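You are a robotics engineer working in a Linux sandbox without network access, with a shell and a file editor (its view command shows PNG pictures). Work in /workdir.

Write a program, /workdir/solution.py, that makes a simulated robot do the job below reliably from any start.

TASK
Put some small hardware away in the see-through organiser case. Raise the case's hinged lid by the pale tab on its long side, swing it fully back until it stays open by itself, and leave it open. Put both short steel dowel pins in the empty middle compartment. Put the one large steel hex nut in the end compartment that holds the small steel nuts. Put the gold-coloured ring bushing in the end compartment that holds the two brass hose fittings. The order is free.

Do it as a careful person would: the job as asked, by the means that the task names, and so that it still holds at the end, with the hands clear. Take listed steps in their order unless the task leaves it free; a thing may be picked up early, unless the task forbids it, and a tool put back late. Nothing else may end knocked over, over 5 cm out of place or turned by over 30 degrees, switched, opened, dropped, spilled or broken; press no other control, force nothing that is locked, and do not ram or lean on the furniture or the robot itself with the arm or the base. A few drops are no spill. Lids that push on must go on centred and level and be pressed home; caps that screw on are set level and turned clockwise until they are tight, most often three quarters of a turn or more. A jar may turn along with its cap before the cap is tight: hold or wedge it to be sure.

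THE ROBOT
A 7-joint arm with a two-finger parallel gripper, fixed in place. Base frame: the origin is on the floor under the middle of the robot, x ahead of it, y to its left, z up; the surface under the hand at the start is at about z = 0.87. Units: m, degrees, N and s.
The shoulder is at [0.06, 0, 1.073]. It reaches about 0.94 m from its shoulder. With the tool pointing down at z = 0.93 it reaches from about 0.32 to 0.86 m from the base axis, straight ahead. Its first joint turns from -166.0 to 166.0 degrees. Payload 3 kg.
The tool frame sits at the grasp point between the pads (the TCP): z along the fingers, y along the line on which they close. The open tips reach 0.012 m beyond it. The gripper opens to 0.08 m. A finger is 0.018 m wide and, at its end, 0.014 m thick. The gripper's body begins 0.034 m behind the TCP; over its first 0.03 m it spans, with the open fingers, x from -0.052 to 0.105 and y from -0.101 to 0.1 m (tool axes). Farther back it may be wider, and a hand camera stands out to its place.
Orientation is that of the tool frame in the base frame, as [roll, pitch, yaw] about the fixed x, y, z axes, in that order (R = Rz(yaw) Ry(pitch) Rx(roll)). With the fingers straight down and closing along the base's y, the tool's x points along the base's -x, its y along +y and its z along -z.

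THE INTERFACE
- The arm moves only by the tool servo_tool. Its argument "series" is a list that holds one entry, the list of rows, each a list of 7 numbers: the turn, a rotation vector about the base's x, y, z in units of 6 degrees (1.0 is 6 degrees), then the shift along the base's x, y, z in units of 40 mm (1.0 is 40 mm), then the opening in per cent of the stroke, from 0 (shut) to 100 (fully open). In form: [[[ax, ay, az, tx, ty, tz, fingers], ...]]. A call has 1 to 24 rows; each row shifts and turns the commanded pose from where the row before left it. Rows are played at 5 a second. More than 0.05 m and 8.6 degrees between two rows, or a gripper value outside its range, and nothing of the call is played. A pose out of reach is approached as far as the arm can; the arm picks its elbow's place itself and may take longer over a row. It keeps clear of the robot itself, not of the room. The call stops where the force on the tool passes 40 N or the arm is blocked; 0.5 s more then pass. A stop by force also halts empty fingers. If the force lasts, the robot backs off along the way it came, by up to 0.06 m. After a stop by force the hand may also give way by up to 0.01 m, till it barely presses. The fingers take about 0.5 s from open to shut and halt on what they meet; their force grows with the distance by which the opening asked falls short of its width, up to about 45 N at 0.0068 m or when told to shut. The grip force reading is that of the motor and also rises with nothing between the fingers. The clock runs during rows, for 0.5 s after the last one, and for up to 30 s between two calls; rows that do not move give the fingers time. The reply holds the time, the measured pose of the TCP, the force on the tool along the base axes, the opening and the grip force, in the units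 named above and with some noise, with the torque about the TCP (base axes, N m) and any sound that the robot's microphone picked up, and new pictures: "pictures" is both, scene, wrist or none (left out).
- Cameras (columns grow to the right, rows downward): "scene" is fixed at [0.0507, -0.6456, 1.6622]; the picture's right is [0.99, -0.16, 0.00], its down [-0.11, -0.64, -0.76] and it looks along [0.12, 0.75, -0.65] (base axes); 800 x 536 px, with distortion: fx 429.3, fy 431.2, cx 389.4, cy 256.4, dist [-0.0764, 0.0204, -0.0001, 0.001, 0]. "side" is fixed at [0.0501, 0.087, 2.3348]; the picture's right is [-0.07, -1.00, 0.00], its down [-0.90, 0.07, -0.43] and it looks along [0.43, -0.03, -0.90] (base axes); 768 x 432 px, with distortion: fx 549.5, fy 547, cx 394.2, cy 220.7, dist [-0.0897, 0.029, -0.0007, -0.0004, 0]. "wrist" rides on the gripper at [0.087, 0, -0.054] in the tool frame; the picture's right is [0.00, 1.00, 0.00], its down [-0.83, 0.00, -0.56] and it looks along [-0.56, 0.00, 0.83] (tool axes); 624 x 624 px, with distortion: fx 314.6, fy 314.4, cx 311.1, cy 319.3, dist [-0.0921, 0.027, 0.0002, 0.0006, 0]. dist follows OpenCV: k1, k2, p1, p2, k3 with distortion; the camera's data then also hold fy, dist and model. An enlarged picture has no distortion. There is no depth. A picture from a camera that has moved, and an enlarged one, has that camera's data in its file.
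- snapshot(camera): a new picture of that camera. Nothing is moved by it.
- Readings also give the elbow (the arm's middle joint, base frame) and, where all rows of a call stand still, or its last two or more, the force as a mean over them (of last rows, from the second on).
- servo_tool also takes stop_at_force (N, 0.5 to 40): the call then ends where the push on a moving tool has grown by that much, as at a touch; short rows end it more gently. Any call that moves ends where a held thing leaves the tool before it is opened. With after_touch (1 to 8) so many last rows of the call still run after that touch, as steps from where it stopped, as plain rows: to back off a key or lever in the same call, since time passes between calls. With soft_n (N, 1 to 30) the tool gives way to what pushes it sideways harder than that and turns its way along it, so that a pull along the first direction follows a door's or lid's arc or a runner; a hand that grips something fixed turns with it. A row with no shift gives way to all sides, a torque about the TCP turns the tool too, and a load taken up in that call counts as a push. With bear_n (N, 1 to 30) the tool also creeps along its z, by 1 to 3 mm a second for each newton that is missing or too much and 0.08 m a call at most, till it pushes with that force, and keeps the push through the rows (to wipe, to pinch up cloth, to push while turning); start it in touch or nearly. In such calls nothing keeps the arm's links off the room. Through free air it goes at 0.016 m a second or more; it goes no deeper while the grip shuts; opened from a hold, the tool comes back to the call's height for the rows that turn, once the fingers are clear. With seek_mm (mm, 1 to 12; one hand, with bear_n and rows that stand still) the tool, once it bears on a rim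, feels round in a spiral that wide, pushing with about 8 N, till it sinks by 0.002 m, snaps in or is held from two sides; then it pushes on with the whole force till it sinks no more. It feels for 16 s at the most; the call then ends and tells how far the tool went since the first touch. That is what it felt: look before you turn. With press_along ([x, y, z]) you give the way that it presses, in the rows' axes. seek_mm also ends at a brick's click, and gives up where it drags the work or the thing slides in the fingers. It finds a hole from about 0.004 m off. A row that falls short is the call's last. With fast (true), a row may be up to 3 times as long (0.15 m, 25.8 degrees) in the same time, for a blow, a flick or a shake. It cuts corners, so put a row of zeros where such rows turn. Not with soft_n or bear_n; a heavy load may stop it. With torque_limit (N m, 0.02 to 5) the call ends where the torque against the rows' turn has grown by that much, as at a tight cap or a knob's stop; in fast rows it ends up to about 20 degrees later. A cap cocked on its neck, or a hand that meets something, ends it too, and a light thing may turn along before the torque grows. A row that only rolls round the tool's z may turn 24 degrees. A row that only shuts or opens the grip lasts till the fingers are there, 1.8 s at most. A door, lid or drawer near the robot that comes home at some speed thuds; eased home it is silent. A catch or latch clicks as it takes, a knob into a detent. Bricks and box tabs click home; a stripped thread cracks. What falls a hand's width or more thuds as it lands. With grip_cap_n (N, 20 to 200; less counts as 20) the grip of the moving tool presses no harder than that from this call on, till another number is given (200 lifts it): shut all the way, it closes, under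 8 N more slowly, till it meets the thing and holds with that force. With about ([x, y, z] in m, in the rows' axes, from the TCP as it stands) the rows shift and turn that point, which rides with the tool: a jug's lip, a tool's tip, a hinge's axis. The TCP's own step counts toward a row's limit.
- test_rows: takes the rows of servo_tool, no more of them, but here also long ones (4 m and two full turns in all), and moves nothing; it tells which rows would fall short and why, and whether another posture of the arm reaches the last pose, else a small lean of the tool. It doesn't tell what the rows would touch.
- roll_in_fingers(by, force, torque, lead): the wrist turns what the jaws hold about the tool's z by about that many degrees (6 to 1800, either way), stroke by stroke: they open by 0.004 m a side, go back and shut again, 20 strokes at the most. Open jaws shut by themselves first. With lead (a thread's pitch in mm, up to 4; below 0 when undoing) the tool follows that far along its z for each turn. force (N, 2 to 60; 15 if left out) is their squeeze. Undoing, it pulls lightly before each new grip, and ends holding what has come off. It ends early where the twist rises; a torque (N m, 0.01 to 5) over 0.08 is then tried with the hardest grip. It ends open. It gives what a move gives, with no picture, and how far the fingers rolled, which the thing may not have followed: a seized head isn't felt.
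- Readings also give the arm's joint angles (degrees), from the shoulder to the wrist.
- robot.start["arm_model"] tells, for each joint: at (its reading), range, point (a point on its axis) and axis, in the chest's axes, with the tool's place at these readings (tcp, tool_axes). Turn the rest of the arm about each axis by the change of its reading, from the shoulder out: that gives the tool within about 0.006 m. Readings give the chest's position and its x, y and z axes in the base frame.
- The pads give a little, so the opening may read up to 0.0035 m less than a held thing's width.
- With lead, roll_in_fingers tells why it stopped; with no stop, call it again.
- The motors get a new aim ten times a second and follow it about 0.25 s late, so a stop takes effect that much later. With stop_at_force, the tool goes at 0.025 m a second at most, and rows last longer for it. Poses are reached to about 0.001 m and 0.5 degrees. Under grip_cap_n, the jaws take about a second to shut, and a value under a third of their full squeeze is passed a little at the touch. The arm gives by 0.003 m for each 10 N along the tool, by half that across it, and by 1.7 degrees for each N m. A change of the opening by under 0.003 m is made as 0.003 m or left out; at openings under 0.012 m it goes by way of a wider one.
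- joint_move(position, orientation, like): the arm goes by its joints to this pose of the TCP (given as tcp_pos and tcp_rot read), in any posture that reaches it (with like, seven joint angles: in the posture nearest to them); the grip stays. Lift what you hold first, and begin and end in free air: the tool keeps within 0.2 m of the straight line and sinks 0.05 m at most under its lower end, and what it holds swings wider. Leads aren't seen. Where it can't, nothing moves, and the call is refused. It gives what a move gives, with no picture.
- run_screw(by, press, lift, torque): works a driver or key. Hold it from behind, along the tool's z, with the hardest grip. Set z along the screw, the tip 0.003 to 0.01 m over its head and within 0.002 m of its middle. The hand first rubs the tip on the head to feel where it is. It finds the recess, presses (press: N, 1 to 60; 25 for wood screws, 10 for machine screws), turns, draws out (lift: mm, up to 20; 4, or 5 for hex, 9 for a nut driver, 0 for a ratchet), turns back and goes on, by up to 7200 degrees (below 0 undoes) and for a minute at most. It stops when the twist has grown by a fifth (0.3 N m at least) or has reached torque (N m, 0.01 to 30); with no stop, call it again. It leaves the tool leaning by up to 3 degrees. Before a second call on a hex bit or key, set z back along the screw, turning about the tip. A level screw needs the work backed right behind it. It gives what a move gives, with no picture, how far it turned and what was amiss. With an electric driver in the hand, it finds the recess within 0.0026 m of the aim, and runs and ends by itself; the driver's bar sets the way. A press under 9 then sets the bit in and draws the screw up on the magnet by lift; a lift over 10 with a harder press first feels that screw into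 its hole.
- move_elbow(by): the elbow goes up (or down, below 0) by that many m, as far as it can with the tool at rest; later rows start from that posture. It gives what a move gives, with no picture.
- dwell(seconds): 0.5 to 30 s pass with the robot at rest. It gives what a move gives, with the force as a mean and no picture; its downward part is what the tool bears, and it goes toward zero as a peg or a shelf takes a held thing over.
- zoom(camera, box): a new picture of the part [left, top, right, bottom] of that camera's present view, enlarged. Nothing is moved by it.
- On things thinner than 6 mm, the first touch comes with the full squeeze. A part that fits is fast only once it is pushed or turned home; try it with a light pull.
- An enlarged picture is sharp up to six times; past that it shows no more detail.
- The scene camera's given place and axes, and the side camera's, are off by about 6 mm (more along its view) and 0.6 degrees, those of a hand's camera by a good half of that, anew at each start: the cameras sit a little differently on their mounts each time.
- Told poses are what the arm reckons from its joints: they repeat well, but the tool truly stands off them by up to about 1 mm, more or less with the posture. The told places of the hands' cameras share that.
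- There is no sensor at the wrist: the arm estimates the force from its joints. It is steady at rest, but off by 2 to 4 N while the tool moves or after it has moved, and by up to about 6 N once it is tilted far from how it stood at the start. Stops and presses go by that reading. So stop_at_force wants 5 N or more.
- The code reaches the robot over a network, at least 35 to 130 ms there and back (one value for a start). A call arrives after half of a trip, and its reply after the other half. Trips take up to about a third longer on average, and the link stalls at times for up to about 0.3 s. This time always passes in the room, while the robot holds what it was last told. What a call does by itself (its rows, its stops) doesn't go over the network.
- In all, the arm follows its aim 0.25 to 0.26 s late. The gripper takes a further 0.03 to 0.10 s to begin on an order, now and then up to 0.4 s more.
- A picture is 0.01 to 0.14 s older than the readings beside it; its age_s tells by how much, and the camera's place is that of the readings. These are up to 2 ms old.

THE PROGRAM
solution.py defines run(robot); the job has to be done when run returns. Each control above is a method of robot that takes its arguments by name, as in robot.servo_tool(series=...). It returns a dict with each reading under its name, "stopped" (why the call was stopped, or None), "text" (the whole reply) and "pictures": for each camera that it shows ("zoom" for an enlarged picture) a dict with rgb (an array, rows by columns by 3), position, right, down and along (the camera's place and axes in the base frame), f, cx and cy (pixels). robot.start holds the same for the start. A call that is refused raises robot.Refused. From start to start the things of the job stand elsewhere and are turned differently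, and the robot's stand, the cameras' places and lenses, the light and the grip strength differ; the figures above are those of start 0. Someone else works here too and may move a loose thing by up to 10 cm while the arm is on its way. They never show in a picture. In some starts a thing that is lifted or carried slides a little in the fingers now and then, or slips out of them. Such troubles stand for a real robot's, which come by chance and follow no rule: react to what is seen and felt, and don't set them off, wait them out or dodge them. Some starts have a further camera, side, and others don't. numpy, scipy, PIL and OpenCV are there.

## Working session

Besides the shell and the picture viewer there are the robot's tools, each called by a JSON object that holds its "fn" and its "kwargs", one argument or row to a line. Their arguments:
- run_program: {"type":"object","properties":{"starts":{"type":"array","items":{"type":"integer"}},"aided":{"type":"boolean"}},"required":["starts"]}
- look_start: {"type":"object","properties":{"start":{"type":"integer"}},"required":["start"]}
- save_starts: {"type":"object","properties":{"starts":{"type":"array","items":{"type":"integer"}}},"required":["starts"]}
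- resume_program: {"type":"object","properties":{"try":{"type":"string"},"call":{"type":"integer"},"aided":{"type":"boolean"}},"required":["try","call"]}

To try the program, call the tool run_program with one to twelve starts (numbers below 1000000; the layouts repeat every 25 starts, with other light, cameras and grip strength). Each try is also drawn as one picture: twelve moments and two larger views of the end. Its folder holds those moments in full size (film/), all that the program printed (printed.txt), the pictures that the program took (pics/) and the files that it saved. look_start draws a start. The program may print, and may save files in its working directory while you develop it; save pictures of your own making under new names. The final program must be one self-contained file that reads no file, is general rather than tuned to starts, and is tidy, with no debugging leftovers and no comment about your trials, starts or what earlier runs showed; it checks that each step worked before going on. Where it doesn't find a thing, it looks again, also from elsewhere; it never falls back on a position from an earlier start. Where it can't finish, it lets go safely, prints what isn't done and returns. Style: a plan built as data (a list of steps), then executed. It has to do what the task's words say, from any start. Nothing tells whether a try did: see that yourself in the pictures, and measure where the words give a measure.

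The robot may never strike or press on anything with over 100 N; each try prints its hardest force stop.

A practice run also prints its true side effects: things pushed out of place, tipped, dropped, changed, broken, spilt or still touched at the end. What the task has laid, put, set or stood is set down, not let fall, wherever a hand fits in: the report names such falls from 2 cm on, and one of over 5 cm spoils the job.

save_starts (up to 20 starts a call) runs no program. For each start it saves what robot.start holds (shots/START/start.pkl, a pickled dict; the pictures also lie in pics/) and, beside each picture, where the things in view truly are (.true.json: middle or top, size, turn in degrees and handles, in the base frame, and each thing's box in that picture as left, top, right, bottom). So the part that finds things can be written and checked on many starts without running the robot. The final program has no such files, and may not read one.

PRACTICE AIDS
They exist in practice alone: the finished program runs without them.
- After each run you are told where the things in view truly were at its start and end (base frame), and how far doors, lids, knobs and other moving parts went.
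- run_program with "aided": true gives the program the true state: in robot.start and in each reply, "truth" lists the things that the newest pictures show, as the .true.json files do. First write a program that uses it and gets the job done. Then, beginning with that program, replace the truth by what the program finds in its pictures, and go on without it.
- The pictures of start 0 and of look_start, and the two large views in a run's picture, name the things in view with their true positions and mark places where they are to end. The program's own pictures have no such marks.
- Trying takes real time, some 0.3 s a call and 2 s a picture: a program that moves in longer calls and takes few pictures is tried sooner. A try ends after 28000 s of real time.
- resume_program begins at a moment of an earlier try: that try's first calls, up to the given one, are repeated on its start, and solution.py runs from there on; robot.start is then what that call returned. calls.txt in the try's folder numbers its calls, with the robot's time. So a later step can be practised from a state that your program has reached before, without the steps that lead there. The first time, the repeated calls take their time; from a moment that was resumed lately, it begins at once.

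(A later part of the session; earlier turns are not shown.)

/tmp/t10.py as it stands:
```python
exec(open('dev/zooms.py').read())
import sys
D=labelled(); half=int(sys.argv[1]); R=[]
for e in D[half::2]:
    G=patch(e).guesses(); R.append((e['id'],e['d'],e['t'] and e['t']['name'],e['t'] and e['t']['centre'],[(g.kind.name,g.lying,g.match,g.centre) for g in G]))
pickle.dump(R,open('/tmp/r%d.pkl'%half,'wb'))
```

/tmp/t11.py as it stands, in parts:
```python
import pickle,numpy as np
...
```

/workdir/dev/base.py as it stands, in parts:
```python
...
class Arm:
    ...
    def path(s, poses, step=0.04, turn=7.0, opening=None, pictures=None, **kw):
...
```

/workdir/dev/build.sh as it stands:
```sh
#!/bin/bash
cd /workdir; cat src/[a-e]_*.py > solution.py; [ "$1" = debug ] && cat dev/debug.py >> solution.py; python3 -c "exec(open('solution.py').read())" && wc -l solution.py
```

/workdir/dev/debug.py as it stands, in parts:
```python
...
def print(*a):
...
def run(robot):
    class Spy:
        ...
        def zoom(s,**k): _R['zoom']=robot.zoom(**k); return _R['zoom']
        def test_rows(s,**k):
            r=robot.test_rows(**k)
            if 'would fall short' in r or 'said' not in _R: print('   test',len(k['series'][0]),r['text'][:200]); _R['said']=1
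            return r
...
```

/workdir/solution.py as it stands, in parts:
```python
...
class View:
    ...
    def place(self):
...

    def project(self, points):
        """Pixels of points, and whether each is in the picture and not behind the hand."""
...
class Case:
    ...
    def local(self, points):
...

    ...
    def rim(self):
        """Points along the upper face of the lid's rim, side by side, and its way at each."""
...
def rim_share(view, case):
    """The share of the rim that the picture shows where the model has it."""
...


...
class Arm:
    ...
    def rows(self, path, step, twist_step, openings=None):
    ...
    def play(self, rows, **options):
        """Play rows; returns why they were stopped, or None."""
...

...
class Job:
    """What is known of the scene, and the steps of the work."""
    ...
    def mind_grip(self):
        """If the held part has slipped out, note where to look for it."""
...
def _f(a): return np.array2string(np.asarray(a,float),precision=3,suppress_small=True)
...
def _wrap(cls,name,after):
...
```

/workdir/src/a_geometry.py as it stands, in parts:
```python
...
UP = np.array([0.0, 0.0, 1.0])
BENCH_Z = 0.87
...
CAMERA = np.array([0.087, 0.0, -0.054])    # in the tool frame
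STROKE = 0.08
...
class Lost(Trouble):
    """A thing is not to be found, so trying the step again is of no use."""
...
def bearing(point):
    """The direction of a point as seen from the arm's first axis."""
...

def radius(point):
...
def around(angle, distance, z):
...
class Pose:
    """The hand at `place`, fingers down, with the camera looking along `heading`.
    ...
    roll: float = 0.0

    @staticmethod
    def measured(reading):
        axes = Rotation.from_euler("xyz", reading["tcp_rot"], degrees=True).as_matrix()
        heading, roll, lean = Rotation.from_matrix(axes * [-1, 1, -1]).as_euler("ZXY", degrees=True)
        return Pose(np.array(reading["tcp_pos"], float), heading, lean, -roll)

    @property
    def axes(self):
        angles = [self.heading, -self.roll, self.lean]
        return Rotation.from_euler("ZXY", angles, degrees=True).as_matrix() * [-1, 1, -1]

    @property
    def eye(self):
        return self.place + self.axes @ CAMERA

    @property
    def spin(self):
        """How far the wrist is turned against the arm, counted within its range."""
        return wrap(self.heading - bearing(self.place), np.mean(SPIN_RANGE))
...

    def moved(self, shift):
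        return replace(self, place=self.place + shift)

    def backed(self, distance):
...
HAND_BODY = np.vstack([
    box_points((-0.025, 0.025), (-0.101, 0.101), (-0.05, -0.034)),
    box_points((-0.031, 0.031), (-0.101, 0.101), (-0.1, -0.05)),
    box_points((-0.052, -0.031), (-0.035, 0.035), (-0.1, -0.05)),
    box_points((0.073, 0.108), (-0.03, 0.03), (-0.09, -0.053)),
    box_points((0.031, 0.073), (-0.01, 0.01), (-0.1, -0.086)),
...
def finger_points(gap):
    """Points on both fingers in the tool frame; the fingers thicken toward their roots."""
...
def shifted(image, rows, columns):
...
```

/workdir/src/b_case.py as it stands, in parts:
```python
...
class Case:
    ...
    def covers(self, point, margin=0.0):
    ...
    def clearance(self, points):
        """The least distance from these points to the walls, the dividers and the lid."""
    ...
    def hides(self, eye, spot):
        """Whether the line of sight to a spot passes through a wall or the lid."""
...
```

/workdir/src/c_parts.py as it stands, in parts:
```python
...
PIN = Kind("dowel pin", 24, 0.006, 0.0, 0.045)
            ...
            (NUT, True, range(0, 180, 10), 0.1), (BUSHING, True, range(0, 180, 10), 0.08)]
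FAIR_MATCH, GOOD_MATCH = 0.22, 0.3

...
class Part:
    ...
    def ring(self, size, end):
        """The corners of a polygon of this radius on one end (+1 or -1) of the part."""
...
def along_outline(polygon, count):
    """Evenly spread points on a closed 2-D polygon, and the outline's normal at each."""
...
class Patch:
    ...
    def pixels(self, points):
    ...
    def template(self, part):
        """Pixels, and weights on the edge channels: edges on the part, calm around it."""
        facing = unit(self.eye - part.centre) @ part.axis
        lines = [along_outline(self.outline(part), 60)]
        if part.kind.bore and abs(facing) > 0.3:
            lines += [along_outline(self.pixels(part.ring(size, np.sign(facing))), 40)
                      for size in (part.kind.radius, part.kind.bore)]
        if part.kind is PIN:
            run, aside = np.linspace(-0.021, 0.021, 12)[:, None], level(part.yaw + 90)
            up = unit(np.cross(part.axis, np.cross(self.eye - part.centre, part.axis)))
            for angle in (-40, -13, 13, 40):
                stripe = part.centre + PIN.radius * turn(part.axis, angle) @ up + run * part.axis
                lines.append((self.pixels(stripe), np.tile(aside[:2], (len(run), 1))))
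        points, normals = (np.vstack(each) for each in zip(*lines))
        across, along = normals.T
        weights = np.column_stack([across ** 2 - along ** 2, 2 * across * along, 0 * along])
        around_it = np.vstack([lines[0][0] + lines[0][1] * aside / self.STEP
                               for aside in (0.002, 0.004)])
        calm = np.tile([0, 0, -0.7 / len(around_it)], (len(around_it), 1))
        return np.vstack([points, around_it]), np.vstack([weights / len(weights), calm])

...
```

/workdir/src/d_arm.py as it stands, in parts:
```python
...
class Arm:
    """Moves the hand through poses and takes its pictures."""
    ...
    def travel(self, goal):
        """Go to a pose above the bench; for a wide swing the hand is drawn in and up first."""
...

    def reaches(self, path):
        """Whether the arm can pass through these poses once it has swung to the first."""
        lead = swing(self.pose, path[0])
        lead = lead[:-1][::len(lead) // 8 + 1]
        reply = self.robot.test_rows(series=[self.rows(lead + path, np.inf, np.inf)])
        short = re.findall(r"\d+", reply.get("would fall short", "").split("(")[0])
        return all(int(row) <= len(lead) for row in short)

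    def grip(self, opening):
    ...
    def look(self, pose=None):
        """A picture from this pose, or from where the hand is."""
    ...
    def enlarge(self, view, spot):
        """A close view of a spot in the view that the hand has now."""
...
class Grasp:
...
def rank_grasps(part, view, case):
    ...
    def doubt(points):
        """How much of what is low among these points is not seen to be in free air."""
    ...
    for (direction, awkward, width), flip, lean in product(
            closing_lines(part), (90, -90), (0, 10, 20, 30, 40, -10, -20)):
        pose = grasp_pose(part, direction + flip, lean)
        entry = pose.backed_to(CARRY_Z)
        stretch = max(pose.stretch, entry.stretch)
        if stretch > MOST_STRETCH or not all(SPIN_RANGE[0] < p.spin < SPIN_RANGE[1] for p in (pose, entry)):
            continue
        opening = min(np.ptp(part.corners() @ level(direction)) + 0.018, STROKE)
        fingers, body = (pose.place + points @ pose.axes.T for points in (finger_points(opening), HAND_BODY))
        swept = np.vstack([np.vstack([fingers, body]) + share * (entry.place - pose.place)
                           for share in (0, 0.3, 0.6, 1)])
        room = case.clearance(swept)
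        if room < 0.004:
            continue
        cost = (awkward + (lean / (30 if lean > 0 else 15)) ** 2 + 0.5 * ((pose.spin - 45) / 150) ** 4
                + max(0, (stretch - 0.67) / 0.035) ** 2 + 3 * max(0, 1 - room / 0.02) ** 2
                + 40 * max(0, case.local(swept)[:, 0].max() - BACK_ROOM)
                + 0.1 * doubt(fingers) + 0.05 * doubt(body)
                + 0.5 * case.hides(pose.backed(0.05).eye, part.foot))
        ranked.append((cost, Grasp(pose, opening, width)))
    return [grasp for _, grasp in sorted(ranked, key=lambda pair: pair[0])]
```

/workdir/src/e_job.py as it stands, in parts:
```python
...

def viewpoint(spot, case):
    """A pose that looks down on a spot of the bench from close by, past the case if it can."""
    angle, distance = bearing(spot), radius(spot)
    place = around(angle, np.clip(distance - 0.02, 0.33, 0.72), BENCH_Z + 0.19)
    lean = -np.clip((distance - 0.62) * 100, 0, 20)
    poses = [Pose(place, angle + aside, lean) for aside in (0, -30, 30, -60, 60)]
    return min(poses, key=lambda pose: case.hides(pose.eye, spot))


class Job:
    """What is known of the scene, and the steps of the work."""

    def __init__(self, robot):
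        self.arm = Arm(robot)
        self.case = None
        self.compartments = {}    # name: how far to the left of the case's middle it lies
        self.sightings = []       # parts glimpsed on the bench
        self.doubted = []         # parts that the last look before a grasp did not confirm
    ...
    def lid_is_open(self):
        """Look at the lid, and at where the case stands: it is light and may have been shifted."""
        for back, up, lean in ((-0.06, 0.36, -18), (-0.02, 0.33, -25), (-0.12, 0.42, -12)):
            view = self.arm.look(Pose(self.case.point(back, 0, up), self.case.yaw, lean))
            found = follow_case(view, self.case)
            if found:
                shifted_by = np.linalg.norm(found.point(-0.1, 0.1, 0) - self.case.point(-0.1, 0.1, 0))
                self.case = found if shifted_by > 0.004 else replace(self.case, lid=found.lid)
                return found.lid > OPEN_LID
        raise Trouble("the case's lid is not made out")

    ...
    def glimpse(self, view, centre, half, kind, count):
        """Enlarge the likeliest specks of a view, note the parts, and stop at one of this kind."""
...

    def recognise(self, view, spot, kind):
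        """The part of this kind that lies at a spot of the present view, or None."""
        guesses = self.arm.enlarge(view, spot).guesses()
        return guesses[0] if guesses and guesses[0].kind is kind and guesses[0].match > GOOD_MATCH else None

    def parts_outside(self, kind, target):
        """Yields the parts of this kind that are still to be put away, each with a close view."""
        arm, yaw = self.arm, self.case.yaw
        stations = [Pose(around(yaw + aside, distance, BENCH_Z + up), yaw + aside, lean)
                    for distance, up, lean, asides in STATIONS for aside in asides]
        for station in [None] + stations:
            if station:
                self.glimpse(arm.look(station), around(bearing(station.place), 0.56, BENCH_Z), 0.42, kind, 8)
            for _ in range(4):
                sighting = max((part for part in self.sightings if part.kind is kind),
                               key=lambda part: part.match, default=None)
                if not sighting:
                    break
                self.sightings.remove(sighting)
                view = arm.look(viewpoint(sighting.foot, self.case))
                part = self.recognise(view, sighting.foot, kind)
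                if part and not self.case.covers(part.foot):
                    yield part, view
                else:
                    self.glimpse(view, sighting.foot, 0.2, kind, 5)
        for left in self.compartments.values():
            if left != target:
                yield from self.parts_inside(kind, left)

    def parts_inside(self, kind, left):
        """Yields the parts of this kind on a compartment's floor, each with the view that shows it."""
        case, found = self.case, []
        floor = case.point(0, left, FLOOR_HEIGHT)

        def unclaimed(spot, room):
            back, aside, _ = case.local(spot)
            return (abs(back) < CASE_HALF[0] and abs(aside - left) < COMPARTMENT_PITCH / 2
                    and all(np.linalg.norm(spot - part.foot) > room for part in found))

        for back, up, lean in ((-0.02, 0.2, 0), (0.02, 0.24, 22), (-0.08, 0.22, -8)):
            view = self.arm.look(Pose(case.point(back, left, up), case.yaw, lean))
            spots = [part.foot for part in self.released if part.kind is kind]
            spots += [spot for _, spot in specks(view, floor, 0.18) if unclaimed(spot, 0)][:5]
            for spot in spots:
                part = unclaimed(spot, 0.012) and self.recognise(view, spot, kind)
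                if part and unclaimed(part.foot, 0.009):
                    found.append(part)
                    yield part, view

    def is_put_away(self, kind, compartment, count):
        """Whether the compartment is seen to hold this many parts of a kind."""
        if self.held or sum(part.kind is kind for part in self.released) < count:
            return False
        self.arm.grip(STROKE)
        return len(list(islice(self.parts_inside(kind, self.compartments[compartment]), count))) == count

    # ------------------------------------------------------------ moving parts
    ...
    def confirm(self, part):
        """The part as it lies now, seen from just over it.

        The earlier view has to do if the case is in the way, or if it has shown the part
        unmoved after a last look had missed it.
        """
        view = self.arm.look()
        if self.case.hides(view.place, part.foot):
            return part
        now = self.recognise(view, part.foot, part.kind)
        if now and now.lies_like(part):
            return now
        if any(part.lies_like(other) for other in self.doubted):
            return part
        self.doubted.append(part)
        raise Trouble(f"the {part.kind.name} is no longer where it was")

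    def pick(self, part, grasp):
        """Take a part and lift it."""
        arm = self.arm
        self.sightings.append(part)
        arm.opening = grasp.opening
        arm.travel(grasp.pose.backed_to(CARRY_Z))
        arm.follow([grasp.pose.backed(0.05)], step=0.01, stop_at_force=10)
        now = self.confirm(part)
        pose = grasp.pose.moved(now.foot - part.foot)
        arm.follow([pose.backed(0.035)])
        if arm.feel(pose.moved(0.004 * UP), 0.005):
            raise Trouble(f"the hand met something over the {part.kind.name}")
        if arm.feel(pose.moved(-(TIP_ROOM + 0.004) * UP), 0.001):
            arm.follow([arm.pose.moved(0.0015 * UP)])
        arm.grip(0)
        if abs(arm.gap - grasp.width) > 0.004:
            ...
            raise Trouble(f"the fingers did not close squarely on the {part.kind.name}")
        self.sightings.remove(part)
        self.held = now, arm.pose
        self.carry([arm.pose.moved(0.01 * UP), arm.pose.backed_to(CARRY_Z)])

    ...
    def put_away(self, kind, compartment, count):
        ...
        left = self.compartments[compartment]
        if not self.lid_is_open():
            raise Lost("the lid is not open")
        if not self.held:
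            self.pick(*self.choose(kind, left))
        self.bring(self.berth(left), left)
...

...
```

```bash
cd /workdir; python3 - <<'EOF'
p='src/c_parts.py'; s=open(p).read()
s=s.replace('''        if part.kind.bore and abs(facing) > 0.3:
            lines += [along_outline(self.pixels(part.ring(size, np.sign(facing))), 40)
                      for size in (part.kind.radius, part.kind.bore)]
        if part.kind is PIN:
''','''        if part.kind is PIN or abs(facing) > 0.3:
            lines += [along_outline(self.pixels(part.ring(size, np.sign(facing))), 40)
                      for size in (part.kind.radius, part.kind.bore) if size]
        if part.kind is PIN:
''')
s=s.replace("FAIR_MATCH, GOOD_MATCH = 0.22, 0.3","FAIR_MATCH, GOOD_MATCH = 0.19, 0.28")
open(p,'w').write(s)

p='src/e_job.py'; s=open(p).read()
a=s.index('def viewpoint('); b=s.index('class Job:')
s=s[:a]+'''def viewpoints(spot, case):
    """Poses that look down on a spot of the bench from close by, those that see past the case first."""
    angle, distance = bearing(spot), radius(spot)
    poses = []
    for aside, up in ((0, 0.2), (50, 0.17), (-50, 0.17)):
        pose = Pose(around(angle, np.clip(distance - 0.02, 0.33, 0.72), BENCH_Z + up), angle + aside,
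                    -np.clip((distance - 0.62) * 100, 0, 20))
        while case.clearance(pose.points(np.vstack([HAND_BODY, finger_points(STROKE)]))) < 0.03:
            pose = pose.moved(0.02 * UP)
        poses.append(pose)
    return sorted(poses, key=lambda pose: case.hides(pose.points(CAMERA), spot))


'''+s[b:]
a=s.index('    def recognise('); b=s.index('    def parts_inside(')
s=s[:a]+'''    def recognise(self, view, spot, kind, least):
        """The part of this kind that lies at a spot of the present view, or None."""
        guesses = self.arm.enlarge(view, spot).guesses()
        return guesses[0] if guesses and guesses[0].kind is kind and guesses[0].match > least else None

    def examine(self, sighting):
        """Look at a sighting from close by, and from other sides while the match is in doubt."""
        for pose in viewpoints(sighting.foot, self.case):
            view = self.arm.look(pose)
            part = self.recognise(view, sighting.foot, sighting.kind, FAIR_MATCH)
            if not part or part.match > GOOD_MATCH:
                break
        return part, view

    def parts_outside(self, kind, target):
        """Yields the parts of this kind that are still to be put away, each with a close view."""
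        arm, yaw = self.arm, self.case.yaw
        stations = [Pose(around(yaw + aside, distance, BENCH_Z + up), yaw + aside, lean)
                    for distance, up, lean, asides in STATIONS for aside in asides]
        for index, station in enumerate([None] + stations):
            if station:
                self.glimpse(arm.look(station), around(bearing(station.place), 0.56, BENCH_Z), 0.42, kind, 8)
            least = GOOD_MATCH if index < 2 else FAIR_MATCH
            for _ in range(4):
                sighting = max((part for part in self.sightings if part.kind is kind and part.match > least),
                               key=lambda part: part.match, default=None)
                if not sighting:
                    break
                self.sightings.remove(sighting)
                part, view = self.examine(sighting)
                if part and not self.case.covers(part.foot):
                    yield part, view
                else:
                    self.glimpse(view, sighting.foot, 0.2, kind, 5)
        for left in self.compartments.values():
            if left != target:
                yield from self.parts_inside(kind, left)

'''+s[b:]
s=s.replace("self.recognise(view, spot, kind)\n                if part and unclaimed","self.recognise(view, spot, kind, GOOD_MATCH)\n                if part and unclaimed")
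s=s.replace("now = self.recognise(view, part.foot, part.kind)","now = self.recognise(view, part.foot, part.kind, FAIR_MATCH)")
s=s.replace("self.sightings.append(part)\n        arm.opening = grasp.opening","self.sightings.append(sighting := replace(part, match=1.0))\n        arm.opening = grasp.opening")
s=s.replace("self.sightings.remove(part)\n        self.held","self.sightings.remove(sighting)\n        self.held")
open(p,'w').write(s)

p='src/a_geometry.py'; s=open(p).read()
s=s.replace('''    @property
    def eye(self):
        return self.place + self.axes @ CAMERA

''','')
s=s.replace('''    def moved(self, shift):''','''    def points(self, in_tool_frame):
        return self.place + in_tool_frame @ self.axes.T

    def moved(self, shift):''')
open(p,'w').write(s)
p='src/d_arm.py'; s=open(p).read()
s=s.replace("pose.backed(0.05).eye","pose.backed(0.05).points(CAMERA)")
s=s.replace("fingers, body = (pose.place + points @ pose.axes.T for points in (finger_points(opening), HAND_BODY))","fingers, body = pose.points(finger_points(opening)), pose.points(HAND_BODY)")
open(p,'w').write(s)
EOF
dev/build.sh debug; (python3 /tmp/t10.py 0 & python3 /tmp/t10.py 1; wait); python3 /tmp/t11.py
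python3 - <<'EOF'
import numpy as np,glob
for f in sorted(glob.glob('/workdir/runs/013*/joints.txt')):
    Q=np.loadtxt(f); d=Q[:,2]-Q[:,1]; i=np.abs(d).argmax()
    print(f[14:26],'max|q1-bearing| %.0f at t=%.0f'%(abs(d[i]),Q[i,0]),Q[i,2:9].round(),'min elbow z %.2f'%Q[:,11].min(),'max elbow r %.2f'%np.hypot(Q[:,9]-0.06,Q[:,10]).max(), 'share>45: %.2f'%np.mean(np.abs(d)>45))
EOF
```

```text
1244 solution.py
near
  + dowel pin 62 [0.31 0.33 0.33 0.37 0.37] median 0.47 none 0 err [0.9 1.9 3.3]
  + hex nut 33 [0.41 0.45 0.46 0.47 0.47] median 0.55 none 0 err [0.8 1.3 1.7]
  + bronze bushing 31 [0.59 0.6  0.61 0.62 0.64] median 0.67 none 1 err [0.9 1.4 2. ]
  - ('dowel pin', True) [(0.21, 'start58:19', ''), (0.2, 'start55:253', ''), (0.19, 'start58:11', ''), (0.19, 'start34:31', '')]
  - ('hex nut', False) [(0.15, 'start38:28', ''), (0.14, 'start55:253', ''), (0.14, 'start34:30', ''), (0.13, 'start38:30', '')]
  - ('ring bushing', False) [(0.16, 'start38:24', ''), (0.11, 'start34:23', ''), (0.08, 'start27:25', ''), (0.03, 'start34:35', '')]
  - ('hex nut', True) [(0.27, 'start55:308', ''), (0.27, 'start34:38', 'dow'), (0.24, 'start3:12', 'dow'), (0.23, 'start7:7', 'hex')]
  - ('ring bushing', True) [(0.35, 'start1:3', 'bro'), (0.34, 'start5:3', 'bro'), (0.28, 'start52:2', 'bro'), (0.27, 'start54:2', 'bro')]
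far
  + dowel pin 29 [0.28 0.31 0.32 0.33 0.35] median 0.42 none 0 err [1.1 2.  3.7]
  + hex nut 15 [0.41 0.45 0.47 0.51 0.52] median 0.52 none 0 err [0.8 1.4 1.8]
  + bronze bushing 15 [0.6  0.61 0.63 0.65 0.65] median 0.66 none 0 err [1.3 1.9 2.2]
  - ('dowel pin', True) [(0.21, 'start55:96', ''), (0.2, 'start27:22', ''), (0.19, 'start55:309', ''), (0.19, 'start34:16', '')]
  - ('hex nut', False) [(0.15, 'start38:17', ''), (0.14, 'start55:374', ''), (0.13, 'start38:15', ''), (0.13, 'start14:25', '')]
  - ('ring bushing', False) [(0.2, 'start55:250', ''), (0.18, 'start55:252', ''), (0.17, 'start38:16', ''), (0.15, 'start34:15', '')]
  - ('hex nut', True) [(0.38, 'start58:24', ''), (0.26, 'start55:225', ''), (0.21, 'start55:346', ''), (0.21, 'start54:4', 'hex')]
  - ('ring bushing', True) [(0.3, 'start55:252', ''), (0.27, 'start56:0', 'bro'), (0.27, 'start1:0', 'bro'), (0.25, 'start55:250', '')]
013_start52/ max|q1-bearing| 35 at t=319 [ 10.   8.  34. 122.   5.  52.  86.] min elbow z 1.16 max elbow r 0.31 share>45: 0.00
013_start54/ max|q1-bearing| 53 at t=39 [ 51. -39. -70. 160.  83.  30. -38.] min elbow z 1.24 max elbow r 0.28 share>45: 0.01
013_start55/ max|q1-bearing| 133 at t=297 [-61. -34. 123.  96.  39.  49. -22.] min elbow z 1.17 max elbow r 0.31 share>45: 0.72
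013_start56/ max|q1-bearing| 104 at t=333 [-160.  -22.  104.  140.   43.   44.   46.] min elbow z 1.19 max elbow r 0.30 share>45: 0.09
013_start58/ max|q1-bearing| 50 at t=21 [ 20. -23.  39. 105.  14.  93. -12.] min elbow z 1.22 max elbow r 0.30 share>45: 0.03
013_start64/ max|q1-bearing| 36 at t=72 [-19. -14. -34. 114.  -6.  60.  -6.] min elbow z 1.23 max elbow r 0.29 share>45: 0.00
```

```bash
cd /workdir; python3 - <<'EOF'
p='src/d_arm.py'; s=open(p).read()
s=s.replace('''    def reaches(self, path):''','''    def untwist(self):
        """Bring the elbow back over the line to the hand if it has wandered off to one side."""
        angle = bearing(self.pose.place)
        if abs(self.reading["joint angles"][0] - angle) < 50:
            return
        rest = Pose(around(angle, 0.42, BENCH_Z + 0.42), angle)
        with suppress(Trouble):
            self.travel(rest)
        if np.linalg.norm(self.pose.place - rest.place) < 0.1:
            orientation = Rotation.from_matrix(rest.axes).as_euler("xyz", degrees=True)
            self.reading = self.robot.joint_move(position=rest.place.tolist(), orientation=orientation.tolist(),
                                                 like=[float(angle), -20, 0, 105, 0, 95, 0])

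    def reaches(self, path):''')
open(p,'w').write(s)
EOF
dev/build.sh; cat >> solution.py <<'EOF'
def run(robot):
    arm=Arm(robot); arm.opening=arm.gap
    print(arm.reading['joint angles'],arm.reading['tcp_pos'],arm.reading['clock'])
    arm.untwist()
    print(arm.reading['text'])
    print(arm.reading['joint angles'],arm.reading['tcp_pos'],arm.reading['clock'])
    arm.look(Pose(around(-50,0.5,1.2),-50))
    print(arm.reading['joint angles'],arm.reading['tcp_pos'],arm.reading['clock'])
EOF
sed -n 20,24p runs/011_start2/calls.txt; awk '$2>325 && $2<345' runs/013_start56/calls.txt | head; awk '$1>300' runs/013_start56/joints.txt | cut -d' ' -f1-9 | head -30
```

```text
1209 solution.py
20 52.3 s servo_tool
21 56.8 s servo_tool
22 58.8 s servo_tool
23 62.9 s servo_tool
24 63.7 s servo_tool
167 328.9 s servo_tool
168 332.3 s servo_tool
169 333.1 s servo_tool
170 334.5 s servo_tool
171 336.2 s servo_tool
172 337.2 s servo_tool
173 341.4 s servo_tool
174 342.1 s servo_tool
175 342.3 s zoom
176 343.5 s zoom
300.10 -2.49 -9.50 55.40 9.90 67.70 -8.20 37.40 -183.60
300.80 -2.50 -9.50 55.30 9.90 67.80 -8.20 37.40 -183.60
301.80 -2.47 -9.60 55.30 10.10 67.80 -8.10 37.40 -183.80
303.50 -2.90 -13.30 37.60 12.90 81.80 -7.10 41.30 -183.80
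304.30 -2.89 -13.30 37.60 12.90 81.80 -7.10 41.30 -183.80
323.60 -54.92 -131.40 -25.90 71.00 137.00 37.60 60.60 50.60
324.40 -54.93 -131.40 -25.90 71.00 137.00 37.60 60.70 50.60
328.90 -54.93 -155.60 -20.10 100.30 140.80 41.30 44.90 47.80
332.30 -55.11 -159.50 -21.50 104.40 140.50 43.20 44.50 46.30
333.10 -55.10 -159.50 -21.50 104.50 140.50 43.20 44.50 46.30
334.50 -55.10 -159.30 -21.60 104.30 140.50 43.10 44.50 46.40
336.20 -54.78 -130.40 -25.00 70.40 137.40 37.10 59.90 51.10
337.20 -54.79 -130.40 -25.00 70.40 137.40 37.10 60.00 51.10
341.40 -58.27 -109.30 -25.50 47.10 136.50 20.80 62.70 -29.50
342.10 -58.26 -109.30 -25.50 47.20 136.50 20.80 62.70 -29.40
346.40 -59.42 -101.10 -44.20 28.10 134.20 29.90 72.40 -38.20
347.20 -59.45 -101.00 -44.20 27.90 134.30 30.20 72.30 -38.30
```

{"fn": "resume_program", "kwargs": {
  "try": "011_start2",
  "call": 22
}}

```text
start 2: the program ran to its end; ended at 72 s after 4 calls; force stops 0; side effects: none; picture: runs/014_start2/film.png
truly, at the start (base frame, m): fitting organiser box lid middle [0.465, 0.38, 0.967], turned to -0.0 degrees (shut 0.0, open 150.0); dowel pin middle [0.042, 0.704, 0.876], turned -18.0 degrees; fitting organiser box middle compartment top [0.467, 0.382, 0.873], turned -45.0 degrees; dowel pin middle [0.115, 0.841, 0.876], turned 165.0 degrees; hex nut middle [0.063, 0.779, 0.875], turned -138.0 degrees; fitting organiser box left compartment top [0.384, 0.464, 0.873], turned -45.0 degrees; bronze bushing middle [0.262, 0.537, 0.882], turned -123.0 degrees; fitting organiser box right compartment top [0.549, 0.299, 0.873], turned -45.0 degrees
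truly, at the end (base frame, m): fitting organiser box lid middle [0.615, 0.53, 1.038], turned to 142.9 degrees (shut 0.0, open 150.0); dowel pin middle [0.042, 0.704, 0.876], turned -18.0 degrees; fitting organiser box middle compartment top [0.467, 0.383, 0.873], turned -45.0 degrees; dowel pin middle [0.115, 0.841, 0.876], turned 165.0 degrees; hex nut middle [0.063, 0.779, 0.875], turned -138.0 degrees; bronze bushing middle [0.262, 0.537, 0.882], turned -123.0 degrees; fitting organiser box right compartment top [0.549, 0.3, 0.873], turned -45.0 degrees
truly, parts that move: fitting organiser box lid turns from 0 (shut) to 150 (open) degrees: -0 at the start, -0 to 142.9 on the way, 142.9 at the end
[136.0, -31.0, -77.5, 101.8, -34.1, 59.2, 108.2] [0.5236, 0.4306, 1.2553] 58.8
clock: 66.1
tcp_pos: [0.3676, 0.2865, 1.29]
tcp_rot: [-179.8, 0.0, -137.2]
force: [-0.1, 1.0, -0.1]
ft_torque: [-0.18, -0.06, -0.04]
finger_gap: 0.0274
grip_force: 0.1
joint angles: [39.2, -23.0, 2.9, 110.2, 0.9, 92.7, -0.8]
elbow: [0.0201, -0.0272, 1.3961]
chest position: [0.0, 0.0001, 1.073]
chest axes: [[1.0, 0.0, 0.0], [0.0, 1.0, 0.0], [0.0, 0.0, 1.0]]
[39.2, -23.0, 2.9, 110.2, 0.9, 92.7, -0.8] [0.3676, 0.2865, 1.29] 66.1
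[-3.9, -15.2, -41.0, 111.8, -9.7, 79.9, 8.0] [0.3815, -0.3837, 1.1997] 72.2
```

```bash
cd /workdir; python3 - <<'EOF'
p='src/e_job.py'; s=open(p).read()
s=s.replace('''        """Look at the lid, and at where the case stands: it is light and may have been shifted."""
''','''        """Look at the lid, and at where the case stands: it is light and may have been shifted."""
        self.arm.untwist()
''')
s=s.replace('''        """Whether the compartment is seen to hold this many parts of a kind."""
        if self.held or''','''        """Whether the compartment is seen to hold this many parts of a kind."""
        if not self.held:
            self.arm.opening = STROKE
        if not self.lid_is_open():
            raise Lost("the lid is not open")
        if self.held or''')
s=s.replace('''            return False
        self.arm.grip(STROKE)
        return len(''','''            return False
        return len(''')
s=s.replace('''        if not self.lid_is_open():
            raise Lost("the lid is not open")
        if not self.held:
            self.pick(''','''        if not self.held:
            self.pick(''')
open(p,'w').write(s)
p='dev/debug.py'; s=open(p).read()
s=s.replace("        def test_rows(s,**k):","        def joint_move(s,**k):\n            print('   UNTWIST',_R['arm'].reading['joint angles']); return robot.joint_move(**k)\n        def test_rows(s,**k):")
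open(p,'w').write(s)
EOF
dev/build.sh debug
```

```text
1261 solution.py
```

{"fn": "run_program", "kwargs": {
  "starts": [55,109,1210,3311,40412,55513,777701,90007],
  "aided": true
}}

```text
start 55: the program ran to its end; ended at 322 s after 171 calls; force stops 0; side effects: none; picture: runs/015_start55/film.png
truly, at the start (base frame, m): fitting organiser box lid middle [0.465, 0.38, 0.967], turned to -0.0 degrees (shut 0.0, open 150.0); dowel pin middle [0.24, 0.611, 0.876], turned 119.0 degrees; fitting organiser box middle compartment top [0.467, 0.382, 0.873], turned -45.0 degrees; dowel pin middle [0.317, 0.806, 0.876], turned 48.0 degrees; hex nut middle [0.009, 0.566, 0.875], turned -178.0 degrees; fitting organiser box left compartment top [0.384, 0.464, 0.873], turned -45.0 degrees; bronze bushing middle [0.216, 0.372, 0.882], turned 142.0 degrees; fitting organiser box right compartment top [0.549, 0.299, 0.873], turned -45.0 degrees
truly, at the end (base frame, m): fitting organiser box lid middle [0.614, 0.53, 1.037], turned to 142.9 degrees (shut 0.0, open 150.0); dowel pin middle [0.461, 0.384, 0.879], turned -143.0 degrees; fitting organiser box middle compartment top [0.467, 0.382, 0.873], turned -45.0 degrees; dowel pin middle [0.484, 0.365, 0.879], turned -45.0 degrees; hex nut middle [0.401, 0.448, 0.878], turned 136.0 degrees; fitting organiser box left compartment top [0.384, 0.465, 0.873], turned -45.0 degrees; bronze bushing middle [0.535, 0.314, 0.885], turned 58.0 degrees; fitting organiser box right compartment top [0.549, 0.3, 0.873], turned -45.0 degrees; fitting organiser box middle [0.467, 0.382, 0.917], turned -45.0 degrees; hose fitting middle [0.458, 0.258, 0.891], turned -38.0 degrees; hose fitting middle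 [0.482, 0.234, 0.891], turned -44.0 degrees; hex nut middle [0.328, 0.387, 0.876], turned -48.0 degrees; hex nut middle [0.307, 0.405, 0.876], turned -40.0 degrees; hex nut middle [0.287, 0.426, 0.876], turned -37.0 degrees; steel parallel middle [0.58, 0.724, 1.268], turned -44.0 degrees; quick-change holder middle [0.82, 0.495, 1.293], turned -46.0 degrees
truly, parts that move: fitting organiser box lid turns from 0 (shut) to 150 (open) degrees: -0 at the start, -0 to 143 on the way, 142.9 at the end
All is put away.

start 109: the program ran to its end; ended at 325 s after 169 calls; force stops 0; side effects: none; picture: runs/015_start109/film.png
truly, at the start (base frame, m): fitting organiser box lid middle [0.548, -0.11, 0.967], turned to -0.0 degrees (shut 0.0, open 150.0); dowel pin middle [0.504, 0.439, 0.876], turned -64.0 degrees; fitting organiser box middle compartment top [0.55, -0.11, 0.873], turned -90.0 degrees; dowel pin middle [0.7, 0.628, 0.876], turned -127.0 degrees; hex nut middle [0.524, 0.343, 0.875], turned -102.0 degrees; fitting organiser box left compartment top [0.55, 0.007, 0.873], turned -90.0 degrees; bronze bushing middle [0.397, 0.327, 0.882], turned -151.0 degrees; fitting organiser box right compartment top [0.55, -0.227, 0.873], turned -90.0 degrees; steel parallel middle [0.872, 0.052, 1.268], turned -89.0 degrees; plastic case middle [0.922, 0.24, 1.282], turned -89.0 degrees; vee block middle [0.882, 0.377, 1.285], turned -90.0 degrees
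truly, at the end (base frame, m): fitting organiser box lid middle [0.76, -0.11, 1.038], turned to 142.8 degrees (shut 0.0, open 150.0); dowel pin middle [0.55, -0.138, 0.879], turned -90.0 degrees; fitting organiser box middle compartment top [0.551, -0.11, 0.873], turned -90.0 degrees; dowel pin middle [0.55, -0.09, 0.879], turned -91.0 degrees; hex nut middle [0.548, -0.017, 0.878], turned -150.0 degrees; fitting organiser box left compartment top [0.551, 0.007, 0.873], turned -90.0 degrees; bronze bushing middle [0.55, -0.202, 0.885], turned 72.0 degrees; fitting organiser box right compartment top [0.551, -0.226, 0.873], turned -90.0 degrees; fitting organiser box middle [0.551, -0.11, 0.917], turned -90.0 degrees; hose fitting middle [0.457, -0.191, 0.891], turned -83.0 degrees; hose fitting middle [0.457, -0.225, 0.891], turned -89.0 degrees; hex nut middle [0.456, -0.008, 0.876], turned -93.0 degrees; hex nut middle [0.455, 0.02, 0.876], turned -86.0 degrees; hex nut middle [0.456, 0.049, 0.876], turned -83.0 degrees; steel parallel middle [0.872, 0.052, 1.268], turned -89.0 degrees; quick-change holder middle [0.88, -0.28, 1.293], turned -91.0 degrees
truly, parts that move: fitting organiser box lid turns from 0 (shut) to 150 (open) degrees: -0 at the start, -0 to 143 on the way, 142.8 at the end
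All is put away.

start 1210: the program ran to its end; ended at 308 s after 159 calls; force stops 0; side effects: none; picture: runs/015_start1210/film.png
truly, at the start (base frame, m): fitting organiser box lid middle [0.597, -0.11, 0.967], turned to -0.0 degrees (shut 0.0, open 150.0); dowel pin middle [0.525, 0.211, 0.876], turned -95.0 degrees; fitting organiser box middle compartment top [0.6, -0.11, 0.873], turned -90.0 degrees; dowel pin middle [0.563, 0.514, 0.876], turned -169.0 degrees; hex nut middle [0.552, 0.313, 0.875], turned 177.0 degrees; fitting organiser box left compartment top [0.6, 0.006, 0.873], turned -90.0 degrees; bronze bushing middle [0.62, 0.352, 0.882], turned 128.0 degrees; fitting organiser box right compartment top [0.6, -0.227, 0.873], turned -90.0 degrees
truly, at the end (base frame, m): fitting organiser box lid middle [0.81, -0.11, 1.038], turned to 142.9 degrees (shut 0.0, open 150.0); dowel pin middle [0.599, -0.089, 0.879], turned 180.0 degrees; fitting organiser box middle compartment top [0.601, -0.11, 0.873], turned -90.0 degrees; dowel pin middle [0.6, -0.135, 0.879], turned 180.0 degrees; hex nut middle [0.6, -0.016, 0.878], turned 151.0 degrees; fitting organiser box left compartment top [0.601, 0.007, 0.873], turned -90.0 degrees; bronze bushing middle [0.6, -0.25, 0.885], turned 69.0 degrees; fitting organiser box right compartment top [0.6, -0.227, 0.873], turned -90.0 degrees; fitting organiser box middle [0.601, -0.11, 0.917], turned -90.0 degrees; hose fitting middle [0.506, -0.192, 0.891], turned -83.0 degrees; hose fitting middle [0.507, -0.225, 0.891], turned -89.0 degrees; hex nut middle [0.506, -0.008, 0.876], turned -93.0 degrees; hex nut middle [0.504, 0.019, 0.876], turned -86.0 degrees; hex nut middle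 [0.505, 0.048, 0.876], turned -83.0 degrees; steel parallel middle [0.922, 0.052, 1.268], turned -89.0 degrees; quick-change holder middle [0.93, -0.281, 1.293], turned -91.0 degrees
truly, parts that move: fitting organiser box lid turns from 0 (shut) to 150 (open) degrees: -0 at the start, -0 to 142.9 on the way, 142.9 at the end
All is put away.

start 3311: the program ran to its end; ended at 367 s after 178 calls; force stops 0; side effects: none; picture: runs/015_start3311/film.png
truly, at the start (base frame, m): fitting organiser box lid middle [0.309, -0.465, 0.967], turned to -0.0 degrees (shut 0.0, open 150.0); dowel pin middle [0.625, -0.177, 0.876], turned 140.0 degrees; fitting organiser box middle compartment top [0.311, -0.467, 0.873], turned -135.0 degrees; dowel pin middle [0.925, -0.027, 0.876], turned -146.0 degrees; hex nut middle [0.709, -0.037, 0.875], turned 17.0 degrees; fitting organiser box left compartment top [0.394, -0.384, 0.873], turned -135.0 degrees; bronze bushing middle [0.482, -0.158, 0.882], turned -24.0 degrees; fitting organiser box right compartment top [0.229, -0.549, 0.873], turned -135.0 degrees
truly, at the end (base frame, m): fitting organiser box lid middle [0.459, -0.615, 1.038], turned to 142.8 degrees (shut 0.0, open 150.0); dowel pin middle [0.295, -0.483, 0.879], turned 137.0 degrees; fitting organiser box middle compartment top [0.312, -0.467, 0.873], turned -135.0 degrees; dowel pin middle [0.324, -0.452, 0.879], turned -135.0 degrees; hex nut middle [0.377, -0.401, 0.878], turned -15.0 degrees; fitting organiser box left compartment top [0.394, -0.385, 0.873], turned -135.0 degrees; bronze bushing middle [0.243, -0.535, 0.885], turned -108.0 degrees; fitting organiser box right compartment top [0.229, -0.549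, 0.873], turned -135.0 degrees; fitting organiser box middle [0.312, -0.467, 0.917], turned -135.0 degrees; hose fitting middle [0.187, -0.458, 0.891], turned -128.0 degrees; hose fitting middle [0.164, -0.483, 0.891], turned -134.0 degrees; hex nut middle [0.316, -0.328, 0.876], turned -138.0 degrees; hex nut middle [0.335, -0.308, 0.876], turned -131.0 degrees; hex nut middle [0.356, -0.288, 0.876], turned -127.0 degrees; steel parallel middle [0.654, -0.58, 1.268], turned -134.0 degrees; quick-change holder middle [0.424, -0.82, 1.293], turned -136.0 degrees
truly, parts that move: fitting organiser box lid turns from 0 (shut) to 150 (open) degrees: -0 at the start, -0 to 143 on the way, 142.8 at the end
All is put away.

start 40412: the program ran to its end; ended at 347 s after 186 calls; force stops 0; side effects: none; picture: runs/015_start40412/film.png
truly, at the start (base frame, m): fitting organiser box lid middle [0.598, -0.06, 0.967], turned to -0.0 degrees (shut 0.0, open 150.0); dowel pin middle [0.397, 0.487, 0.876], turned 21.0 degrees; fitting organiser box middle compartment top [0.6, -0.06, 0.873], turned -90.0 degrees; dowel pin middle [0.712, 0.543, 0.876], turned -93.0 degrees; hex nut middle [0.724, 0.364, 0.875], turned -112.0 degrees; fitting organiser box left compartment top [0.6, 0.057, 0.873], turned -90.0 degrees; bronze bushing middle [0.442, 0.369, 0.882], turned -153.0 degrees; fitting organiser box right compartment top [0.6, -0.177, 0.873], turned -90.0 degrees
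truly, at the end (base frame, m): fitting organiser box lid middle [0.81, -0.06, 1.038], turned to 142.8 degrees (shut 0.0, open 150.0); dowel pin middle [0.6, -0.034, 0.879], turned -90.0 degrees; fitting organiser box middle compartment top [0.601, -0.06, 0.873], turned -90.0 degrees; dowel pin middle [0.599, -0.077, 0.879], turned 180.0 degrees; hex nut middle [0.6, 0.035, 0.878], turned -90.0 degrees; fitting organiser box left compartment top [0.601, 0.057, 0.873], turned -90.0 degrees; bronze bushing middle [0.6, -0.198, 0.885], turned 157.0 degrees; fitting organiser box right compartment top [0.601, -0.177, 0.873], turned -90.0 degrees; fitting organiser box middle [0.601, -0.06, 0.917], turned -90.0 degrees; hose fitting middle [0.507, -0.142, 0.891], turned -83.0 degrees; hose fitting middle [0.507, -0.175, 0.891], turned -89.0 degrees; hex nut middle [0.506, 0.042, 0.876], turned -93.0 degrees; hex nut middle [0.505, 0.069, 0.876], turned -86.0 degrees; hex nut middle [0.506, 0.098, 0.876], turned -83.0 degrees; steel parallel middle [0.922, 0.102, 1.268], turned -89.0 degrees; quick-change holder middle [0.93, -0.23, 1.293], turned -91.0 degrees
truly, parts that move: fitting organiser box lid turns from 0 (shut) to 150 (open) degrees: -0 at the start, -0 to 142.8 on the way, 142.8 at the end; red tool cabinet top drawer slides from 0 (shut) to 344 (open) mm: 0 at the start, 0 to 0 on the way, 0 at the end
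All is put away.

start 55513: the program ran to its end; ended at 322 s after 170 calls; force stops 0; side effects: none; picture: runs/015_start55513/film.png
truly, at the start (base frame, m): fitting organiser box lid middle [0.597, -0.11, 0.967], turned to -0.0 degrees (shut 0.0, open 150.0); dowel pin middle [0.441, 0.239, 0.876], turned 169.0 degrees; fitting organiser box middle compartment top [0.6, -0.11, 0.873], turned -90.0 degrees; dowel pin middle [0.655, 0.355, 0.876], turned 10.0 degrees; hex nut middle [0.641, 0.311, 0.875], turned -150.0 degrees; fitting organiser box left compartment top [0.6, 0.006, 0.873], turned -90.0 degrees; bronze bushing middle [0.496, 0.293, 0.882], turned 11.0 degrees; fitting organiser box right compartment top [0.6, -0.227, 0.873], turned -90.0 degrees
truly, at the end (base frame, m): fitting organiser box lid middle [0.81, -0.11, 1.038], turned to 142.8 degrees (shut 0.0, open 150.0); dowel pin middle [0.6, -0.084, 0.879], turned 90.0 degrees; fitting organiser box middle compartment top [0.601, -0.11, 0.873], turned -90.0 degrees; dowel pin middle [0.6, -0.135, 0.879], turned 90.0 degrees; hex nut middle [0.6, -0.016, 0.878], turned -150.0 degrees; fitting organiser box left compartment top [0.601, 0.007, 0.873], turned -90.0 degrees; bronze bushing middle [0.6, -0.205, 0.885], turned -79.0 degrees; fitting organiser box right compartment top [0.601, -0.227, 0.873], turned -90.0 degrees; fitting organiser box middle [0.601, -0.11, 0.917], turned -90.0 degrees; hose fitting middle [0.507, -0.192, 0.891], turned -83.0 degrees; hose fitting middle [0.507, -0.226, 0.891], turned -89.0 degrees; hex nut middle [0.506, -0.008, 0.876], turned -93.0 degrees; hex nut middle [0.505, 0.019, 0.876], turned -86.0 degrees; hex nut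 middle [0.505, 0.048, 0.876], turned -82.0 degrees; steel parallel middle [0.922, 0.052, 1.268], turned -89.0 degrees; quick-change holder middle [0.93, -0.281, 1.293], turned -91.0 degrees
truly, parts that move: fitting organiser box lid turns from 0 (shut) to 150 (open) degrees: -0 at the start, -0 to 142.9 on the way, 142.8 at the end
All is put away.

start 777701: the program ran to its end; ended at 338 s after 168 calls; force stops 0; side effects: none; picture: runs/015_start777701/film.png
truly, at the start (base frame, m): fitting organiser box lid middle [0.5, 0.345, 0.967], turned to -0.0 degrees (shut 0.0, open 150.0); dowel pin middle [0.069, 0.82, 0.876], turned 166.0 degrees; fitting organiser box middle compartment top [0.502, 0.346, 0.873], turned -45.0 degrees; dowel pin middle [0.098, 0.875, 0.876], turned -22.0 degrees; hex nut middle [0.158, 0.488, 0.875], turned -5.0 degrees; fitting organiser box left compartment top [0.42, 0.429, 0.873], turned -45.0 degrees; bronze bushing middle [0.235, 0.401, 0.882], turned -91.0 degrees; fitting organiser box right compartment top [0.585, 0.264, 0.873], turned -45.0 degrees
truly, at the end (base frame, m): fitting organiser box lid middle [0.65, 0.495, 1.038], turned to 142.8 degrees (shut 0.0, open 150.0); dowel pin middle [0.484, 0.366, 0.879], turned -45.0 degrees; fitting organiser box middle compartment top [0.502, 0.347, 0.873], turned -45.0 degrees; dowel pin middle [0.514, 0.332, 0.879], turned -135.0 degrees; hex nut middle [0.404, 0.443, 0.878], turned -105.0 degrees; fitting organiser box left compartment top [0.42, 0.43, 0.873], turned -45.0 degrees; bronze bushing middle [0.569, 0.28, 0.885], turned -144.0 degrees; fitting organiser box right compartment top [0.585, 0.265, 0.873], turned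 -45.0 degrees; fitting organiser box middle [0.502, 0.347, 0.917], turned -45.0 degrees; hose fitting middle [0.493, 0.223, 0.891], turned -38.0 degrees; hose fitting middle [0.518, 0.199, 0.891], turned -44.0 degrees; hex nut middle [0.363, 0.352, 0.876], turned -48.0 degrees; hex nut middle [0.343, 0.371, 0.876], turned -41.0 degrees; hex nut middle [0.323, 0.392, 0.876], turned -38.0 degrees; steel parallel middle [0.615, 0.689, 1.268], turned -44.0 degrees; quick-change holder middle [0.856, 0.459, 1.293], turned -46.0 degrees
truly, parts that move: fitting organiser box lid turns from 0 (shut) to 150 (open) degrees: -0 at the start, -0 to 143 on the way, 142.8 at the end
All is put away.

start 90007: the program ran to its end; ended at 329 s after 168 calls; force stops 0; side effects: none; picture: runs/015_start90007/film.png
truly, at the start (base frame, m): fitting organiser box lid middle [0.43, 0.415, 0.967], turned to -0.0 degrees (shut 0.0, open 150.0); dowel pin middle [0.122, 0.738, 0.876], turned -115.0 degrees; dowel pin middle [0.084, 0.882, 0.876], turned -67.0 degrees; hex nut middle [0.127, 0.518, 0.875], turned 128.0 degrees; bronze bushing middle [0.011, 0.545, 0.882], turned -67.0 degrees; fitting organiser box right compartment top [0.514, 0.335, 0.873], turned -45.0 degrees
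truly, at the end (base frame, m): fitting organiser box lid middle [0.58, 0.566, 1.038], turned to 142.8 degrees (shut 0.0, open 150.0); dowel pin middle [0.414, 0.435, 0.879], turned 136.0 degrees; fitting organiser box middle compartment top [0.432, 0.418, 0.873], turned -45.0 degrees; dowel pin middle [0.447, 0.402, 0.879], turned 135.0 degrees; hex nut middle [0.333, 0.514, 0.878], turned 15.0 degrees; fitting organiser box left compartment top [0.349, 0.501, 0.873], turned -45.0 degrees; bronze bushing middle [0.53, 0.318, 0.885], turned -110.0 degrees; fitting organiser box right compartment top [0.514, 0.335, 0.873], turned -45.0 degrees; fitting organiser box middle [0.432, 0.418, 0.917], turned -45.0 degrees; hose fitting middle [0.423, 0.294, 0.891], turned -38.0 degrees; hose fitting middle [0.447, 0.27, 0.891], turned -44.0 degrees; hex nut middle [0.293, 0.423, 0.876], turned -48.0 degrees; hex nut middle [0.273, 0.441, 0.876], turned -41.0 degrees; hex nut middle [0.252, 0.462, 0.876], turned -38.0 degrees; steel parallel middle [0.544, 0.76, 1.268], turned -44.0 degrees; quick-change holder middle [0.785, 0.53, 1.293], turned -46.0 degrees
truly, parts that move: fitting organiser box lid turns from 0 (shut) to 150 (open) degrees: -0 at the start, -0 to 143 on the way, 142.8 at the end; red tool cabinet top drawer slides from 0 (shut) to 344 (open) mm: 0 at the start, 0 to 0 on the way, 0 at the end
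All is put away.
```

```bash
cd /workdir; grep -c UNTWIST runs/015*/debug.txt; cat > dev/faults.py <<'EOF'


# ---- development only: staged drops
_carry=Job.carry
def _fcarry(self,path):
    phase='lift' if self.arm.pose.place[2]<BENCH_Z+0.05 else 'bring'
    for f in FAULTS:
        if self.held and f[0] is self.held[0].kind and f[1]==phase:
            FAULTS.remove(f); rows=self.arm.rows(path,0.03,7.0)
            self.arm.play(rows[:max(1,int(len(rows)*f[2]))])
            print('STAGED DROP',f[0].name,f[1:],_f(self.arm.pose.place),_f(self.case.local(self.arm.pose.place)))
            self.arm.grip(self.arm.gap+0.01); self.arm.grip(0)
            self.mind_grip()
    return _carry(self,path)
Job.carry=_fcarry
_follow=Arm.follow
def _ffollow(a,path,step=0.04,*x,**k):
    if step==0.006 or (step==0.02 and abs(path[-1].roll)>60 and abs(a.pose.roll)<5):
        v=a.look(); c=_R['job'].case; print('   tabview',_f(c.local(a.pose.place)),'share %.2f'%rim_share(v,c),[round(float(rim_share(v,replace(c,foot=c.foot+s))),2) for s in np.vstack([c.axes[:2],-c.axes[:2]])*0.015],v.project(c.rim()[0])[1].reshape(4,-1).sum(1))
    return _follow(a,path,step,*x,**k)
Arm.follow=_ffollow
_wrap(Job,'__init__',lambda r,j,robot:_R.update(job=j))
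EOF
dev/build.sh debug; cat dev/faults.py >> solution.py; echo "FAULTS=[(BUSHING,'lift',1.0),(NUT,'bring',0.5),(PIN,'bring',0.3),(PIN,'bring',1.0),(BUSHING,'bring',0.6)]" >> solution.py
```

```text
runs/015_start109/debug.txt:1
runs/015_start1210/debug.txt:0
runs/015_start3311/debug.txt:0
runs/015_start40412/debug.txt:0
runs/015_start55/debug.txt:1
runs/015_start55513/debug.txt:0
runs/015_start777701/debug.txt:0
runs/015_start90007/debug.txt:0
1261 solution.py
```

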